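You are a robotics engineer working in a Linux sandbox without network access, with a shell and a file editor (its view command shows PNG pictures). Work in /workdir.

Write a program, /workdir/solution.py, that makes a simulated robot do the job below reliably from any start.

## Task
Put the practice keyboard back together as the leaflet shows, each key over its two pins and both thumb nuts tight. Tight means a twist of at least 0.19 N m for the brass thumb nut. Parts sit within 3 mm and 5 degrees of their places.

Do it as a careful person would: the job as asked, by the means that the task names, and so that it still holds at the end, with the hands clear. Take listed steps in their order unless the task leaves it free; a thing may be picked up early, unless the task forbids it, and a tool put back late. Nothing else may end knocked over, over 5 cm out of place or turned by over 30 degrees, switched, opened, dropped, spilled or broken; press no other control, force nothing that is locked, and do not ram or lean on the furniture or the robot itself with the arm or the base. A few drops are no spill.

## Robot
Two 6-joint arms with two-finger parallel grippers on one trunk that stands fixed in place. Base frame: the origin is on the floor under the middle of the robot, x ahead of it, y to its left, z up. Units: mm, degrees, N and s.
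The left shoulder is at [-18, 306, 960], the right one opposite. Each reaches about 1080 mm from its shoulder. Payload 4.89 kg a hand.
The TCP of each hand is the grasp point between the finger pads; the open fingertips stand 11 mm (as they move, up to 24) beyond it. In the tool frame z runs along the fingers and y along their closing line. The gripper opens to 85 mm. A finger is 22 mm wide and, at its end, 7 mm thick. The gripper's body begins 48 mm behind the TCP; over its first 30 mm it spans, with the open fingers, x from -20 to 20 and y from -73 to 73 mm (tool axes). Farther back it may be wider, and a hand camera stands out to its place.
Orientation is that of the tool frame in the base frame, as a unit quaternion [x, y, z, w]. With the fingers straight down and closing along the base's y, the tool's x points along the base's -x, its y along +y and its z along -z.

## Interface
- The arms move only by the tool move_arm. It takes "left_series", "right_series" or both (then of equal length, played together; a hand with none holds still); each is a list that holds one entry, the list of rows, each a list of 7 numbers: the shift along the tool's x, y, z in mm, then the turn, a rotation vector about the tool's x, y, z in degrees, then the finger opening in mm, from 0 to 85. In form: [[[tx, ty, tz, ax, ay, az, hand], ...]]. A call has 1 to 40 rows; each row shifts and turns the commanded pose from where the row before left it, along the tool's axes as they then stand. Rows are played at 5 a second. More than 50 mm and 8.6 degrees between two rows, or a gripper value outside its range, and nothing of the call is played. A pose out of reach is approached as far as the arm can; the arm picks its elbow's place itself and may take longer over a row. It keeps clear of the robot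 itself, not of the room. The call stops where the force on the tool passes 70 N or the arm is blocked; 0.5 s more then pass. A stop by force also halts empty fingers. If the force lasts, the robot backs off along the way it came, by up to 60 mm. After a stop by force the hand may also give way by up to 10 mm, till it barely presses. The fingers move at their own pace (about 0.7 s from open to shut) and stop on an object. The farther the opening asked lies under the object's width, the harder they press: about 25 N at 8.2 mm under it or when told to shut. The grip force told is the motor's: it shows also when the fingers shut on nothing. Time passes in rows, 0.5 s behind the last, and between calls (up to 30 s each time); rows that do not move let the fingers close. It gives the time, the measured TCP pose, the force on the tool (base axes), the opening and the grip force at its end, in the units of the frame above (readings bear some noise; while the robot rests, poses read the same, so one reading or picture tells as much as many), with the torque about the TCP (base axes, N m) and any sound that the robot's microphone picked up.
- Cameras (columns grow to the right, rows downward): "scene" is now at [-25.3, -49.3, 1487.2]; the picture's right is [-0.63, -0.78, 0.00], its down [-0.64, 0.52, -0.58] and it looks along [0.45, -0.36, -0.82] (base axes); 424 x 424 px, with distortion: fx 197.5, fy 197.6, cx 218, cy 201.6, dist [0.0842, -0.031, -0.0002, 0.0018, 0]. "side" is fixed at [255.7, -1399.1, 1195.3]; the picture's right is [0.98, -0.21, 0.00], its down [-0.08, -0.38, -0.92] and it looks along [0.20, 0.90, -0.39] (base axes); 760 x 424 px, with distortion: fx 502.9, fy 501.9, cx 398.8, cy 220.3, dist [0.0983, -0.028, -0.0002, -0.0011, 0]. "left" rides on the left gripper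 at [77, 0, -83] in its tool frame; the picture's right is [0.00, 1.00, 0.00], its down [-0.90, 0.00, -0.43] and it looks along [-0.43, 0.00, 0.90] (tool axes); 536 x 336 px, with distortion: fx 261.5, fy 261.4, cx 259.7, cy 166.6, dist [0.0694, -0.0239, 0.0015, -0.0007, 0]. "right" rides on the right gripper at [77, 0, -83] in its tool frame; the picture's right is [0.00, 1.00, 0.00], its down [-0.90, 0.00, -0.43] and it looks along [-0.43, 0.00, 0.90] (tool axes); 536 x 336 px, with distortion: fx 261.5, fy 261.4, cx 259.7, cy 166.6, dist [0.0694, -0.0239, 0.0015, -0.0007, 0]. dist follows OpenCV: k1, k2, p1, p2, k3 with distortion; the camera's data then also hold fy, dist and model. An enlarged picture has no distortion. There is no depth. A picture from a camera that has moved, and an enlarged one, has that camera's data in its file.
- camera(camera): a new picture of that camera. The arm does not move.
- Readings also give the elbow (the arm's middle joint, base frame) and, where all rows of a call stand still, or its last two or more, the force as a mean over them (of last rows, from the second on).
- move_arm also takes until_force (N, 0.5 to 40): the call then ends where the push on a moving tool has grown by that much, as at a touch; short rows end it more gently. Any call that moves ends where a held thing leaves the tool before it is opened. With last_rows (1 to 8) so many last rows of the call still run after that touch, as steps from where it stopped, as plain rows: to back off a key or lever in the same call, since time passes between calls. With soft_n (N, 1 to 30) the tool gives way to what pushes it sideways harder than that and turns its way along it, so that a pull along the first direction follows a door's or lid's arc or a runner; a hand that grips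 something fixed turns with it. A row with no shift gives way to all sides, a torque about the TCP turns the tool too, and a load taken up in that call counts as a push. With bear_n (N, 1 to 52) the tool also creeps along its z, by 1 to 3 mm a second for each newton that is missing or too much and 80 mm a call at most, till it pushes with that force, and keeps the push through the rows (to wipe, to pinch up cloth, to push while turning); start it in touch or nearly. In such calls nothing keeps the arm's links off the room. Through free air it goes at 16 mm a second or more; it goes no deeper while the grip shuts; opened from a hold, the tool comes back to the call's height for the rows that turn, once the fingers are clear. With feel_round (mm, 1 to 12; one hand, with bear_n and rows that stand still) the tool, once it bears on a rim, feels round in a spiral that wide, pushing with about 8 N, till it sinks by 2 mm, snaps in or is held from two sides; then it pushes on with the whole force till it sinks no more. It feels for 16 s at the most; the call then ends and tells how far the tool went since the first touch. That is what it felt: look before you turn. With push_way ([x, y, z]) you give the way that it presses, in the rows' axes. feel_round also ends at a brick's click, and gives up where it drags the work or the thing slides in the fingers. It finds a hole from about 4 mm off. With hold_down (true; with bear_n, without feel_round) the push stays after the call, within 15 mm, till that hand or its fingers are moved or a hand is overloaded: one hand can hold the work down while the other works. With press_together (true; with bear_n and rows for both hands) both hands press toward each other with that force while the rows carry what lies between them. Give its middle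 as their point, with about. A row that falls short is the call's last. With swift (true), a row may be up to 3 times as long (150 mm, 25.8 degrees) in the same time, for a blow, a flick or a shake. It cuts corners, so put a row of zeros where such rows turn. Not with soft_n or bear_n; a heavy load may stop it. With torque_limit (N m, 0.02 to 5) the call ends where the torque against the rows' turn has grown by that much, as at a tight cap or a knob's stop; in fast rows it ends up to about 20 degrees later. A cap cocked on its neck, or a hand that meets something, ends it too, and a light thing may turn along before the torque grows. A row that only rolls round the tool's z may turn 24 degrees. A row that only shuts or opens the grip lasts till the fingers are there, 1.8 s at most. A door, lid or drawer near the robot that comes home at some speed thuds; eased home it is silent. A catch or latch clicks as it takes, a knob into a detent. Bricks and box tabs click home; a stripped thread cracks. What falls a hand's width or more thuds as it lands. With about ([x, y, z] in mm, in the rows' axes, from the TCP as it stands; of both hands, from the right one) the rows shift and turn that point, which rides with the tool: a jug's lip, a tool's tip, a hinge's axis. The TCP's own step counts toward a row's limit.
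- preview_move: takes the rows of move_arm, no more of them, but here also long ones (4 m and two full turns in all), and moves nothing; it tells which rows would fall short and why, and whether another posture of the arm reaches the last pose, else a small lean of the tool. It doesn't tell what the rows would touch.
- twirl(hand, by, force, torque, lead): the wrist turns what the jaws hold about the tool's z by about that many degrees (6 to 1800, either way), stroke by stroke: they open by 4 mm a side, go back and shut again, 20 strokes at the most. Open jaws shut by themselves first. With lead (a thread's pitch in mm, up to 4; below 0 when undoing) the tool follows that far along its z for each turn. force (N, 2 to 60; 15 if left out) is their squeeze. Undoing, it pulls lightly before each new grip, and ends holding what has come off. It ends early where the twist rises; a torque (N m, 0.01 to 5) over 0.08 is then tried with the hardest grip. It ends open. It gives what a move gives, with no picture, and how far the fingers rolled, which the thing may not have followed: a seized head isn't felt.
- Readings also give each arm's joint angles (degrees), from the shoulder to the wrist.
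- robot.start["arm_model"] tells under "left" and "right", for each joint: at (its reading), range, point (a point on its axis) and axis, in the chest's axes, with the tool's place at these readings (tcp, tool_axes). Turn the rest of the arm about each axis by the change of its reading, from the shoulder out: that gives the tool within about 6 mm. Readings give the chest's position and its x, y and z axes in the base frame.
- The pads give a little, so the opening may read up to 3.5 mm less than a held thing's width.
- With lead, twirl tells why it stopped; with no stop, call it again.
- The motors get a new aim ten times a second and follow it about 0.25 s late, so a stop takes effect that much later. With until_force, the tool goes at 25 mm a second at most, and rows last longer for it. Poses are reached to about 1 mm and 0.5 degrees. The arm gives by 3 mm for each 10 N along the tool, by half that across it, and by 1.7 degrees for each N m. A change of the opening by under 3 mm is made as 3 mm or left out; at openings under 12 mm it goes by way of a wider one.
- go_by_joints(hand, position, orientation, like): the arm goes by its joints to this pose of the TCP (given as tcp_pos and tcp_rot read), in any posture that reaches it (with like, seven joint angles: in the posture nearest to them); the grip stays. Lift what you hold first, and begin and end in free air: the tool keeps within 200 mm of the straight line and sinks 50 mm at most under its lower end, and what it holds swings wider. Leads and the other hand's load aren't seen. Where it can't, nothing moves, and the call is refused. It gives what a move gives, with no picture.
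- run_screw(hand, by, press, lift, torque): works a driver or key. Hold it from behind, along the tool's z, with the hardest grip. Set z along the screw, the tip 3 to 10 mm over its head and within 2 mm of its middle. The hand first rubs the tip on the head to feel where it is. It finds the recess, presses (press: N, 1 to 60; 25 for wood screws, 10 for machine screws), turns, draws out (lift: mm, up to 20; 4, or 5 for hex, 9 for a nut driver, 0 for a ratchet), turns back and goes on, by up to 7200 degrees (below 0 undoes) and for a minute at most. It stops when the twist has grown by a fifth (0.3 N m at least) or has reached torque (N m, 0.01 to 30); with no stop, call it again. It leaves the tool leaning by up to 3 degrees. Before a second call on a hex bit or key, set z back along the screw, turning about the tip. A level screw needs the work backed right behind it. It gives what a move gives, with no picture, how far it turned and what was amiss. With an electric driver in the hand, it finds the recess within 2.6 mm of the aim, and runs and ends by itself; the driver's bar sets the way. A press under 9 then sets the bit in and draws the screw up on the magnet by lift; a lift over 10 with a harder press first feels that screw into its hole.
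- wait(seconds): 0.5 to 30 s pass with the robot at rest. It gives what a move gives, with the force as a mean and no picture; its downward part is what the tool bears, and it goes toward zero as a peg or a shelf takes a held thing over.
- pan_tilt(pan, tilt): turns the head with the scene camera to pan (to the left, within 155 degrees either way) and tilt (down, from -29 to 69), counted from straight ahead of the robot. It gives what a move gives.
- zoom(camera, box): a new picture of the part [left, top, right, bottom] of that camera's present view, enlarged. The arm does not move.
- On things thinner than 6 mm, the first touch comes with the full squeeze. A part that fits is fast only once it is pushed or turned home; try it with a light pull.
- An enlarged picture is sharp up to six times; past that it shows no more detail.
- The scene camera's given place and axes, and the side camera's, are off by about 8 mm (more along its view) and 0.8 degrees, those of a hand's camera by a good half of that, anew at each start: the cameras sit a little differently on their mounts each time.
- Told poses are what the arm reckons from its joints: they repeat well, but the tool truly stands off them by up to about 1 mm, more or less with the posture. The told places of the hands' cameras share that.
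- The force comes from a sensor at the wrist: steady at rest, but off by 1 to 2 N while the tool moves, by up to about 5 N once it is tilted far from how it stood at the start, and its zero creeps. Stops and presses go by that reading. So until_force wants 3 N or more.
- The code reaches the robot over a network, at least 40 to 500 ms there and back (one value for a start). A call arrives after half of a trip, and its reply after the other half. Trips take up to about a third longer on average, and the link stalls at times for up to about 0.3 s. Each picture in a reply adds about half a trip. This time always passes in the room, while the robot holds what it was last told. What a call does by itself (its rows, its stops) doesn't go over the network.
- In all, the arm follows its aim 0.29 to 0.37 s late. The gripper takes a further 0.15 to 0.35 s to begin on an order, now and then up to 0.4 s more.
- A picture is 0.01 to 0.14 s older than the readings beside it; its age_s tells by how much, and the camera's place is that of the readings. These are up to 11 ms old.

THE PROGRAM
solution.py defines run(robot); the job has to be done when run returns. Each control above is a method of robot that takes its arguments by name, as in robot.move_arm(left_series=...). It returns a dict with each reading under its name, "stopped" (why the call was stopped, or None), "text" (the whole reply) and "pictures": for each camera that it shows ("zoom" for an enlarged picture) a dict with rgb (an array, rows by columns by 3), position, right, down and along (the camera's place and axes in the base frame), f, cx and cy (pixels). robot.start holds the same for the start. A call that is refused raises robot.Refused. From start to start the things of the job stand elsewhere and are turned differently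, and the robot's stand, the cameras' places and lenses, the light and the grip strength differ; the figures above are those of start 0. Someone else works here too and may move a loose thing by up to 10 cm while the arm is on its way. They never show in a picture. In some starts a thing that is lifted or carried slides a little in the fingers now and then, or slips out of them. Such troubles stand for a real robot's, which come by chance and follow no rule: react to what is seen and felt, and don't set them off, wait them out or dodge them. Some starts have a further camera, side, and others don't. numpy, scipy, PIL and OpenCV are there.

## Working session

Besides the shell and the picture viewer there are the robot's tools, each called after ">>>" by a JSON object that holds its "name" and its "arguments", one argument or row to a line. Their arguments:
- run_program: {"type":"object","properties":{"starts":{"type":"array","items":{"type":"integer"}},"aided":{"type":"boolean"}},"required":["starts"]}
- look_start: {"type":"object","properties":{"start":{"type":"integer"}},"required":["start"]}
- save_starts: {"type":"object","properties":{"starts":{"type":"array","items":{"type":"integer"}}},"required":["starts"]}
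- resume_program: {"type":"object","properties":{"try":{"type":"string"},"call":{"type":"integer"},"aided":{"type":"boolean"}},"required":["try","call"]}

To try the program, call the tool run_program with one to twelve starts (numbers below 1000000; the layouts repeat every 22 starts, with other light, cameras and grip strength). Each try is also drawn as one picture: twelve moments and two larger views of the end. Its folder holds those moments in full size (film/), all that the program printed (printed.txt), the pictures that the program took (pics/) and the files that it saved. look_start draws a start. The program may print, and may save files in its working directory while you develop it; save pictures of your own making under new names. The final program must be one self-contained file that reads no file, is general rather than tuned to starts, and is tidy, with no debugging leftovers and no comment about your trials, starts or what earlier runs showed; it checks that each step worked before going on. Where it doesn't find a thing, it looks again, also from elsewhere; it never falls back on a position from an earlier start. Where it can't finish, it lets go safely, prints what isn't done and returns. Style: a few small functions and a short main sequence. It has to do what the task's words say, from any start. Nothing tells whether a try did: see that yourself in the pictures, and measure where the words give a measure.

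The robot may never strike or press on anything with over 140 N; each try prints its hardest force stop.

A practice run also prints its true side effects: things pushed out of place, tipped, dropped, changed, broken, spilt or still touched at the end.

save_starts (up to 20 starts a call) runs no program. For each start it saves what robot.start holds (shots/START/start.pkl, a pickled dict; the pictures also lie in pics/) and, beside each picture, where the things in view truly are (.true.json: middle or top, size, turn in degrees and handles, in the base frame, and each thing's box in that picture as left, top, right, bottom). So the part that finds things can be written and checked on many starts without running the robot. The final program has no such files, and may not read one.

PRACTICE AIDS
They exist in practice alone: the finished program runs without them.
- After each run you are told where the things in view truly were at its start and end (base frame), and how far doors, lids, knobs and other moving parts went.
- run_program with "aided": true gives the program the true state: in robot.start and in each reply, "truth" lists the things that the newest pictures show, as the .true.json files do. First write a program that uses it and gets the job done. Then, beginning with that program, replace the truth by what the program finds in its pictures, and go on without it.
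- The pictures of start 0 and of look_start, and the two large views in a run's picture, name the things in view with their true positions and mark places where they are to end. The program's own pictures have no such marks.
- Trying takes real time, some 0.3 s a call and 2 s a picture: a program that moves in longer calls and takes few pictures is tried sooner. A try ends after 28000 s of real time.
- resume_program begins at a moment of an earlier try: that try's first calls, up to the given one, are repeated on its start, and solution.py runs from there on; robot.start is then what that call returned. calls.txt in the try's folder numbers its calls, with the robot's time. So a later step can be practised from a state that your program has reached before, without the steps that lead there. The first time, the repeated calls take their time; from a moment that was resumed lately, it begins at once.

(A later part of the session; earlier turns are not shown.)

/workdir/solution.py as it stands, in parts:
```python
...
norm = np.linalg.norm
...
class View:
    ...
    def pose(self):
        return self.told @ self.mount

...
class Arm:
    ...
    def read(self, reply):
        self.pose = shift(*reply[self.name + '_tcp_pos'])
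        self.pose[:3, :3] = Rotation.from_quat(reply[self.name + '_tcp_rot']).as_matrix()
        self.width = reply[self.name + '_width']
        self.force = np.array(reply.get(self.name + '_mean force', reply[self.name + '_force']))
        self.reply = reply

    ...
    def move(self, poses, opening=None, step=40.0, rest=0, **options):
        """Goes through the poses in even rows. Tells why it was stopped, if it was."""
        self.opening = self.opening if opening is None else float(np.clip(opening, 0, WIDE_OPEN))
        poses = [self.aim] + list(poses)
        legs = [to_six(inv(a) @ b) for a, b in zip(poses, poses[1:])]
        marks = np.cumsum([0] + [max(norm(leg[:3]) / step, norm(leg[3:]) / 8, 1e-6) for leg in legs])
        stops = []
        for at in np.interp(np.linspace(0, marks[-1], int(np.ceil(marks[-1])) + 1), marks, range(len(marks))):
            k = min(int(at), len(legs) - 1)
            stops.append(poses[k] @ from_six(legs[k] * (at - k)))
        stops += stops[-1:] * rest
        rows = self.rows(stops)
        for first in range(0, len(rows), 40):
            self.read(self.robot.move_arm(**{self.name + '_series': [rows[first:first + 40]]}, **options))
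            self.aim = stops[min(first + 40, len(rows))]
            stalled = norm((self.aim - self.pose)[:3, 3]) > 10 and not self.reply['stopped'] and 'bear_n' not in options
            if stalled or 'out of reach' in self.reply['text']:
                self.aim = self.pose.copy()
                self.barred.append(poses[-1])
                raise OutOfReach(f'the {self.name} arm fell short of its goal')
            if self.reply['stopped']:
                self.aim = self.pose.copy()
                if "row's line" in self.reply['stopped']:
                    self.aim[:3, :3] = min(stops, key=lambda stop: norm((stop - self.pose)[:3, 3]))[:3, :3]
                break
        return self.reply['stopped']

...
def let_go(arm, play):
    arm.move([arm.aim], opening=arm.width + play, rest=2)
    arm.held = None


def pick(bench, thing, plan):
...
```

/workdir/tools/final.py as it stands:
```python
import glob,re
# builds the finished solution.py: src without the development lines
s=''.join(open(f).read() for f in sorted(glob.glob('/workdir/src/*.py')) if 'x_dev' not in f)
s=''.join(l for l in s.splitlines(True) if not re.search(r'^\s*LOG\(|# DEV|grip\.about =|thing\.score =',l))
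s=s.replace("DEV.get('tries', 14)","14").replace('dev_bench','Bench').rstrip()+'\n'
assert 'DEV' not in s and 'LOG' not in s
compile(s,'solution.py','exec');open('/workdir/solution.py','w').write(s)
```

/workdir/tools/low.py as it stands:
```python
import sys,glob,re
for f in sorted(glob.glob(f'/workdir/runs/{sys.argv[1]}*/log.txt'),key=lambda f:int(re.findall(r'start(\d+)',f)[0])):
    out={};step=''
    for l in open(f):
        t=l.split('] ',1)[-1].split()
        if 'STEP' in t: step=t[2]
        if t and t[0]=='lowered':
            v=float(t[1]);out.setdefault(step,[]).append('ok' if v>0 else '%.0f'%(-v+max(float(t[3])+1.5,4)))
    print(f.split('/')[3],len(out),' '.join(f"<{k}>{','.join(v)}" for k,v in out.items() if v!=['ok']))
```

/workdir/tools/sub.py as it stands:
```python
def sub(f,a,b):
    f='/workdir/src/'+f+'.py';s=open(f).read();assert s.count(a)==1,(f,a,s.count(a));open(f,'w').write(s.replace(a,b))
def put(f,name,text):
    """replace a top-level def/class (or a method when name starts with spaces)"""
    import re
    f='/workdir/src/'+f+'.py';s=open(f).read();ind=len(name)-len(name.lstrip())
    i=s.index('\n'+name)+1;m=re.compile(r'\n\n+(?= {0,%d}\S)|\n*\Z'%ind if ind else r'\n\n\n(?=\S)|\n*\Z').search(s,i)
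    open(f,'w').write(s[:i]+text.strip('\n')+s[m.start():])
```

>>> {"name": "run_program", "arguments": {
  "starts": [96,118,100,104,101,109]
}}

```text
start 96: the program ran to its end; ended at 1891 s after 1145 calls; force stops 0; side effects: none; picture: runs/034_start96/film.png
truly, at the start (base frame, mm): key frame middle [692.0, -88.0, 798.0], turned -45.0 degrees; red dot key middle [421.0, 54.0, 769.0], turned -45.0 degrees; black key middle [745.0, -289.0, 775.0], turned -45.0 degrees; orange dot key middle [595.0, 148.0, 769.0], turned -45.0 degrees; black key middle [779.0, -323.0, 775.0], turned -45.0 degrees; yellow dot key middle [342.0, 134.0, 769.0], turned -45.0 degrees; green dot key middle [516.0, -141.0, 769.0], turned 72.0 degrees; black key middle [813.0, -357.0, 775.0], turned -45.0 degrees; teal dot key middle [555.0, 188.0, 769.0], turned -45.0 degrees; black key middle [846.0, -391.0, 775.0], turned -45.0 degrees; blue dot key middle [381.0, 94.0, 769.0], turned -45.0 degrees; black key middle [880.0, -425.0, 775.0], turned -45.0 degrees; purple dot key middle [634.0, 108.0, 769.0], turned -45.0 degrees; wide red dot key middle [460.0, 14.0, 769.0], turned -45.0 degrees; contact strip middle [853.0, -277.0, 764.0], turned 133.0 degrees; cheek block middle [516.0, 228.0, 776.0], turned -45.0 degrees
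truly, at the end (base frame, mm): key frame middle [692.0, -87.0, 798.0], turned -45.0 degrees; red dot key middle [636.0, -28.0, 799.0], turned -46.0 degrees; black key middle [659.0, -18.0, 805.0], turned -45.0 degrees; orange dot key middle [651.0, -44.0, 799.0], turned -45.0 degrees; black key middle [678.0, -38.0, 805.0], turned -45.0 degrees; yellow dot key middle [669.0, -61.0, 799.0], turned -45.0 degrees; green dot key middle [686.0, -77.0, 799.0], turned -45.0 degrees; black key middle [746.0, -105.0, 805.0], turned -45.0 degrees; teal dot key middle [702.0, -94.0, 799.0], turned -45.0 degrees; black key middle [727.0, -86.0, 805.0], turned -45.0 degrees; blue dot key middle [719.0, -110.0, 799.0], turned -45.0 degrees; black key middle [708.0, -67.0, 805.0], turned -44.0 degrees; purple dot key middle [735.0, -127.0, 799.0], turned -45.0 degrees; wide red dot key middle [752.0, -144.0, 799.0], turned -45.0 degrees; contact strip middle [703.0, -77.0, 782.0], turned 135.0 degrees; cheek block middle [619.0, -10.0, 794.0], turned -45.0 degrees
A thumb nut took a twist of 0.56 N m.
A thumb nut took a twist of 0.35 N m.
The keyboard is together and both thumb nuts are tight.

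start 118: the program ran to its end; ended at 2334 s after 1422 calls; force stops 0; side effects: none; picture: runs/034_start118/film.png
truly, at the start (base frame, mm): key frame middle [692.0, -88.0, 798.0], turned -45.0 degrees; red dot key middle [421.0, 54.0, 769.0], turned -45.0 degrees; black key middle [745.0, -289.0, 775.0], turned -45.0 degrees; orange dot key middle [595.0, 148.0, 769.0], turned -45.0 degrees; black key middle [779.0, -323.0, 775.0], turned -45.0 degrees; yellow dot key middle [342.0, 134.0, 769.0], turned -45.0 degrees; green dot key middle [516.0, -141.0, 769.0], turned 72.0 degrees; black key middle [813.0, -357.0, 775.0], turned -45.0 degrees; teal dot key middle [555.0, 188.0, 769.0], turned -45.0 degrees; black key middle [846.0, -391.0, 775.0], turned -45.0 degrees; blue dot key middle [381.0, 94.0, 769.0], turned -45.0 degrees; black key middle [880.0, -425.0, 775.0], turned -45.0 degrees; purple dot key middle [634.0, 108.0, 769.0], turned -45.0 degrees; wide red dot key middle [460.0, 14.0, 769.0], turned -45.0 degrees; contact strip middle [853.0, -277.0, 764.0], turned 133.0 degrees; cheek block middle [516.0, 228.0, 776.0], turned -45.0 degrees
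truly, at the end (base frame, mm): key frame middle [688.0, -88.0, 798.0], turned -43.0 degrees; red dot key middle [630.0, -30.0, 799.0], turned -43.0 degrees; black key middle [673.0, -38.0, 805.0], turned -43.0 degrees; orange dot key middle [647.0, -46.0, 799.0], turned -43.0 degrees; black key middle [724.0, -85.0, 805.0], turned -44.0 degrees; yellow dot key middle [663.0, -63.0, 799.0], turned -42.0 degrees; green dot key middle [681.0, -77.0, 799.0], turned -43.0 degrees; black key middle [652.0, -20.0, 805.0], turned -43.0 degrees; teal dot key middle [698.0, -94.0, 799.0], turned -43.0 degrees; black key middle [743.0, -104.0, 805.0], turned -43.0 degrees; blue dot key middle [716.0, -110.0, 799.0], turned -43.0 degrees; black key middle [704.0, -67.0, 805.0], turned -43.0 degrees; purple dot key middle [733.0, -127.0, 799.0], turned -43.0 degrees; wide red dot key middle [750.0, -142.0, 799.0], turned -43.0 degrees; contact strip middle [699.0, -77.0, 782.0], turned 137.0 degrees; cheek block middle [613.0, -14.0, 794.0], turned -43.0 degrees
Mishap: the black key does not go over its pins.
Mishap: the right arm fell short of its goal.
Mishap: the thumb nut does not go over its pins.
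A thumb nut took a twist of 0.33 N m.
A thumb nut took a twist of 0.22 N m.
The keyboard is together and both thumb nuts are tight.

start 100: the program ran to its end; ended at 1769 s after 1225 calls; force stops 0; side effects: none; picture: runs/034_start100/film.png
truly, at the start (base frame, mm): key frame middle [656.0, -133.0, 798.0], turned -129.0 degrees; red dot key middle [458.0, 23.0, 769.0], turned -45.0 degrees; black key middle [806.0, -268.0, 775.0], turned -51.0 degrees; orange dot key middle [632.0, 117.0, 769.0], turned -45.0 degrees; black key middle [836.0, -335.0, 775.0], turned 149.0 degrees; yellow dot key middle [379.0, 102.0, 769.0], turned -45.0 degrees; green dot key middle [537.0, -57.0, 769.0], turned -45.0 degrees; black key middle [852.0, -387.0, 775.0], turned -45.0 degrees; teal dot key middle [593.0, 157.0, 769.0], turned -45.0 degrees; black key middle [886.0, -421.0, 775.0], turned -45.0 degrees; blue dot key middle [419.0, 62.0, 769.0], turned -45.0 degrees; black key middle [905.0, -518.0, 775.0], turned 95.0 degrees; purple dot key middle [717.0, 151.0, 769.0], turned -44.0 degrees; wide red dot key middle [498.0, -17.0, 769.0], turned -45.0 degrees; contact strip middle [957.0, -182.0, 764.0], turned -88.0 degrees; cheek block middle [549.0, 235.0, 776.0], turned -59.0 degrees
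truly, at the end (base frame, mm): key frame middle [656.0, -133.0, 798.0], turned -129.0 degrees; red dot key middle [709.0, -70.0, 799.0], turned -129.0 degrees; black key middle [705.0, -115.0, 805.0], turned -129.0 degrees; orange dot key middle [695.0, -89.0, 799.0], turned -129.0 degrees; black key middle [662.0, -168.0, 805.0], turned -128.0 degrees; yellow dot key middle [680.0, -108.0, 799.0], turned -129.0 degrees; green dot key middle [665.0, -126.0, 799.0], turned -129.0 degrees; black key middle [644.0, -189.0, 805.0], turned -129.0 degrees; teal dot key middle [651.0, -144.0, 799.0], turned -129.0 degrees; black key middle [679.0, -147.0, 805.0], turned -129.0 degrees; blue dot key middle [637.0, -162.0, 799.0], turned -129.0 degrees; black key middle [722.0, -93.0, 805.0], turned -129.0 degrees; purple dot key middle [622.0, -180.0, 799.0], turned -129.0 degrees; wide red dot key middle [606.0, -199.0, 799.0], turned -128.0 degrees; contact strip middle [668.0, -143.0, 782.0], turned 51.0 degrees; cheek block middle [725.0, -52.0, 794.0], turned -129.0 degrees
Mishap: the left arm was stopped in row 5 (left hand): the held thing left the tool; the commanded pose is now the measured one.
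Mishap: the thumb nut is no longer where it was.
A thumb nut took a twist of 0.34 N m.
A thumb nut took a twist of 0.42 N m.
The keyboard is together and both thumb nuts are tight.

start 104: the program ran to its end; ended at 1540 s after 1275 calls; force stops 0; side effects: none; picture: runs/034_start104/film.png
truly, at the start (base frame, mm): key frame middle [661.0, -121.0, 798.0], turned -78.0 degrees; red dot key middle [423.0, 58.0, 769.0], turned -45.0 degrees; black key middle [749.0, -284.0, 775.0], turned -45.0 degrees; orange dot key middle [597.0, 153.0, 769.0], turned -45.0 degrees; black key middle [783.0, -318.0, 775.0], turned -45.0 degrees; yellow dot key middle [344.0, 137.0, 769.0], turned -45.0 degrees; green dot key middle [481.0, -31.0, 769.0], turned -45.0 degrees; black key middle [817.0, -352.0, 775.0], turned -45.0 degrees; teal dot key middle [620.0, 260.0, 769.0], turned 147.0 degrees; black key middle [850.0, -386.0, 775.0], turned -45.0 degrees; blue dot key middle [295.0, 166.0, 760.0], turned -47.0 degrees; black key middle [884.0, -420.0, 775.0], turned -45.0 degrees; purple dot key middle [636.0, 113.0, 769.0], turned -45.0 degrees; wide red dot key middle [462.0, 18.0, 769.0], turned -45.0 degrees; contact strip middle [901.0, -287.0, 764.0], turned 140.0 degrees; cheek block middle [518.0, 232.0, 776.0], turned -45.0 degrees
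truly, at the end (base frame, mm): key frame middle [661.0, -120.0, 798.0], turned -78.0 degrees; red dot key middle [646.0, -39.0, 799.0], turned -78.0 degrees; black key middle [697.0, -164.0, 805.0], turned -78.0 degrees; orange dot key middle [652.0, -62.0, 799.0], turned -78.0 degrees; black key middle [685.0, -112.0, 805.0], turned -78.0 degrees; yellow dot key middle [656.0, -85.0, 799.0], turned -78.0 degrees; green dot key middle [661.0, -108.0, 799.0], turned -78.0 degrees; black key middle [673.0, -44.0, 805.0], turned -78.0 degrees; teal dot key middle [666.0, -132.0, 799.0], turned -78.0 degrees; black key middle [677.0, -72.0, 805.0], turned -77.0 degrees; blue dot key middle [671.0, -155.0, 799.0], turned -78.0 degrees; black key middle [691.0, -138.0, 805.0], turned -78.0 degrees; purple dot key middle [675.0, -177.0, 799.0], turned -78.0 degrees; wide red dot key middle [680.0, -201.0, 799.0], turned -78.0 degrees; contact strip middle [677.0, -117.0, 782.0], turned -78.0 degrees; cheek block middle [686.0, -224.0, 794.0], turned -78.0 degrees
Mishap: the right arm was stopped in row 4 (right hand): the held thing left the tool; the commanded pose is now the measured one.
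A thumb nut took a twist of 0.33 N m.
A thumb nut took a twist of 0.37 N m.
The keyboard is together and both thumb nuts are tight.

start 101: the program ran to its end; ended at 2327 s after 1679 calls; force stops 0; side effects: none; picture: runs/034_start101/film.png
truly, at the start (base frame, mm): key frame middle [689.0, -119.0, 798.0], turned -134.0 degrees; red dot key middle [423.0, 129.0, 769.0], turned -45.0 degrees; black key middle [749.0, -213.0, 775.0], turned -45.0 degrees; orange dot key middle [597.0, 223.0, 769.0], turned -45.0 degrees; black key middle [802.0, -229.0, 775.0], turned 157.0 degrees; yellow dot key middle [344.0, 208.0, 769.0], turned -45.0 degrees; green dot key middle [524.0, -25.0, 769.0], turned -71.0 degrees; black key middle [817.0, -281.0, 775.0], turned -45.0 degrees; teal dot key middle [557.0, 263.0, 769.0], turned -45.0 degrees; black key middle [850.0, -315.0, 775.0], turned -45.0 degrees; blue dot key middle [383.0, 168.0, 769.0], turned -45.0 degrees; black key middle [884.0, -349.0, 775.0], turned -45.0 degrees; purple dot key middle [636.0, 184.0, 769.0], turned -45.0 degrees; wide red dot key middle [489.0, 74.0, 769.0], turned 134.0 degrees; contact strip middle [748.0, -341.0, 761.0], turned 135.0 degrees; cheek block middle [631.0, 373.0, 767.0], turned -133.0 degrees
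truly, at the end (base frame, mm): key frame middle [689.0, -119.0, 798.0], turned -134.0 degrees; red dot key middle [747.0, -60.0, 799.0], turned -135.0 degrees; black key middle [672.0, -172.0, 805.0], turned -134.0 degrees; orange dot key middle [730.0, -77.0, 799.0], turned -134.0 degrees; black key middle [709.0, -134.0, 805.0], turned -135.0 degrees; yellow dot key middle [715.0, -95.0, 799.0], turned -134.0 degrees; green dot key middle [698.0, -111.0, 799.0], turned -134.0 degrees; black key middle [691.0, -153.0, 805.0], turned -135.0 degrees; teal dot key middle [682.0, -128.0, 799.0], turned -134.0 degrees; black key middle [758.0, -85.0, 805.0], turned -134.0 degrees; blue dot key middle [666.0, -145.0, 799.0], turned -134.0 degrees; black key middle [738.0, -104.0, 805.0], turned -135.0 degrees; purple dot key middle [650.0, -162.0, 799.0], turned -134.0 degrees; wide red dot key middle [633.0, -179.0, 799.0], turned -134.0 degrees; contact strip middle [699.0, -129.0, 782.0], turned 46.0 degrees; cheek block middle [616.0, -197.0, 794.0], turned -134.0 degrees
Mishap: the fingers missed the teal dot key.
Mishap: the left arm was stopped in row 5 (left hand): the held thing left the tool; the commanded pose is now the measured one.
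Mishap: the left arm was stopped in row 5 (left hand): the held thing left the tool; the commanded pose is now the measured one.
A thumb nut took a twist of 0.32 N m.
A thumb nut took a twist of 0.42 N m.
The keyboard is together and both thumb nuts are tight.

start 109: the program ran to its end; ended at 1538 s after 1156 calls; force stops 0; side effects: none; picture: runs/034_start109/film.png
truly, at the start (base frame, mm): key frame middle [677.0, -243.0, 798.0], turned -42.0 degrees; red dot key middle [458.0, -48.0, 769.0], turned -45.0 degrees; black key middle [885.0, -254.0, 775.0], turned -132.0 degrees; orange dot key middle [632.0, 47.0, 769.0], turned -45.0 degrees; black key middle [818.0, -424.0, 775.0], turned -45.0 degrees; yellow dot key middle [379.0, 31.0, 769.0], turned -45.0 degrees; green dot key middle [537.0, -127.0, 769.0], turned -45.0 degrees; black key middle [852.0, -458.0, 775.0], turned -45.0 degrees; teal dot key middle [704.0, 168.0, 766.0], turned -45.0 degrees; black key middle [886.0, -492.0, 775.0], turned -45.0 degrees; blue dot key middle [419.0, -8.0, 769.0], turned -45.0 degrees; black key middle [920.0, -526.0, 775.0], turned -45.0 degrees; purple dot key middle [672.0, 7.0, 769.0], turned -45.0 degrees; wide red dot key middle [498.0, -88.0, 769.0], turned -45.0 degrees; contact strip middle [948.0, -382.0, 764.0], turned -45.0 degrees; cheek block middle [637.0, 196.0, 775.0], turned 111.0 degrees
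truly, at the end (base frame, mm): key frame middle [677.0, -243.0, 798.0], turned -42.0 degrees; red dot key middle [618.0, -187.0, 799.0], turned -42.0 degrees; black key middle [640.0, -176.0, 805.0], turned -41.0 degrees; orange dot key middle [635.0, -203.0, 799.0], turned -42.0 degrees; black key middle [712.0, -241.0, 805.0], turned -42.0 degrees; yellow dot key middle [653.0, -218.0, 799.0], turned -42.0 degrees; green dot key middle [670.0, -234.0, 799.0], turned -43.0 degrees; black key middle [692.0, -222.0, 805.0], turned -43.0 degrees; teal dot key middle [687.0, -249.0, 799.0], turned -42.0 degrees; black key middle [731.0, -258.0, 805.0], turned -42.0 degrees; blue dot key middle [705.0, -265.0, 799.0], turned -42.0 degrees; black key middle [661.0, -194.0, 805.0], turned -41.0 degrees; purple dot key middle [723.0, -281.0, 799.0], turned -42.0 degrees; wide red dot key middle [740.0, -297.0, 799.0], turned -42.0 degrees; contact strip middle [688.0, -231.0, 782.0], turned -42.0 degrees; cheek block middle [757.0, -313.0, 794.0], turned -42.0 degrees
Mishap: the fingers met something on their way to the red dot key.
A thumb nut took a twist of 0.39 N m.
A thumb nut took a twist of 0.31 N m.
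The keyboard is together and both thumb nuts are tight.
```

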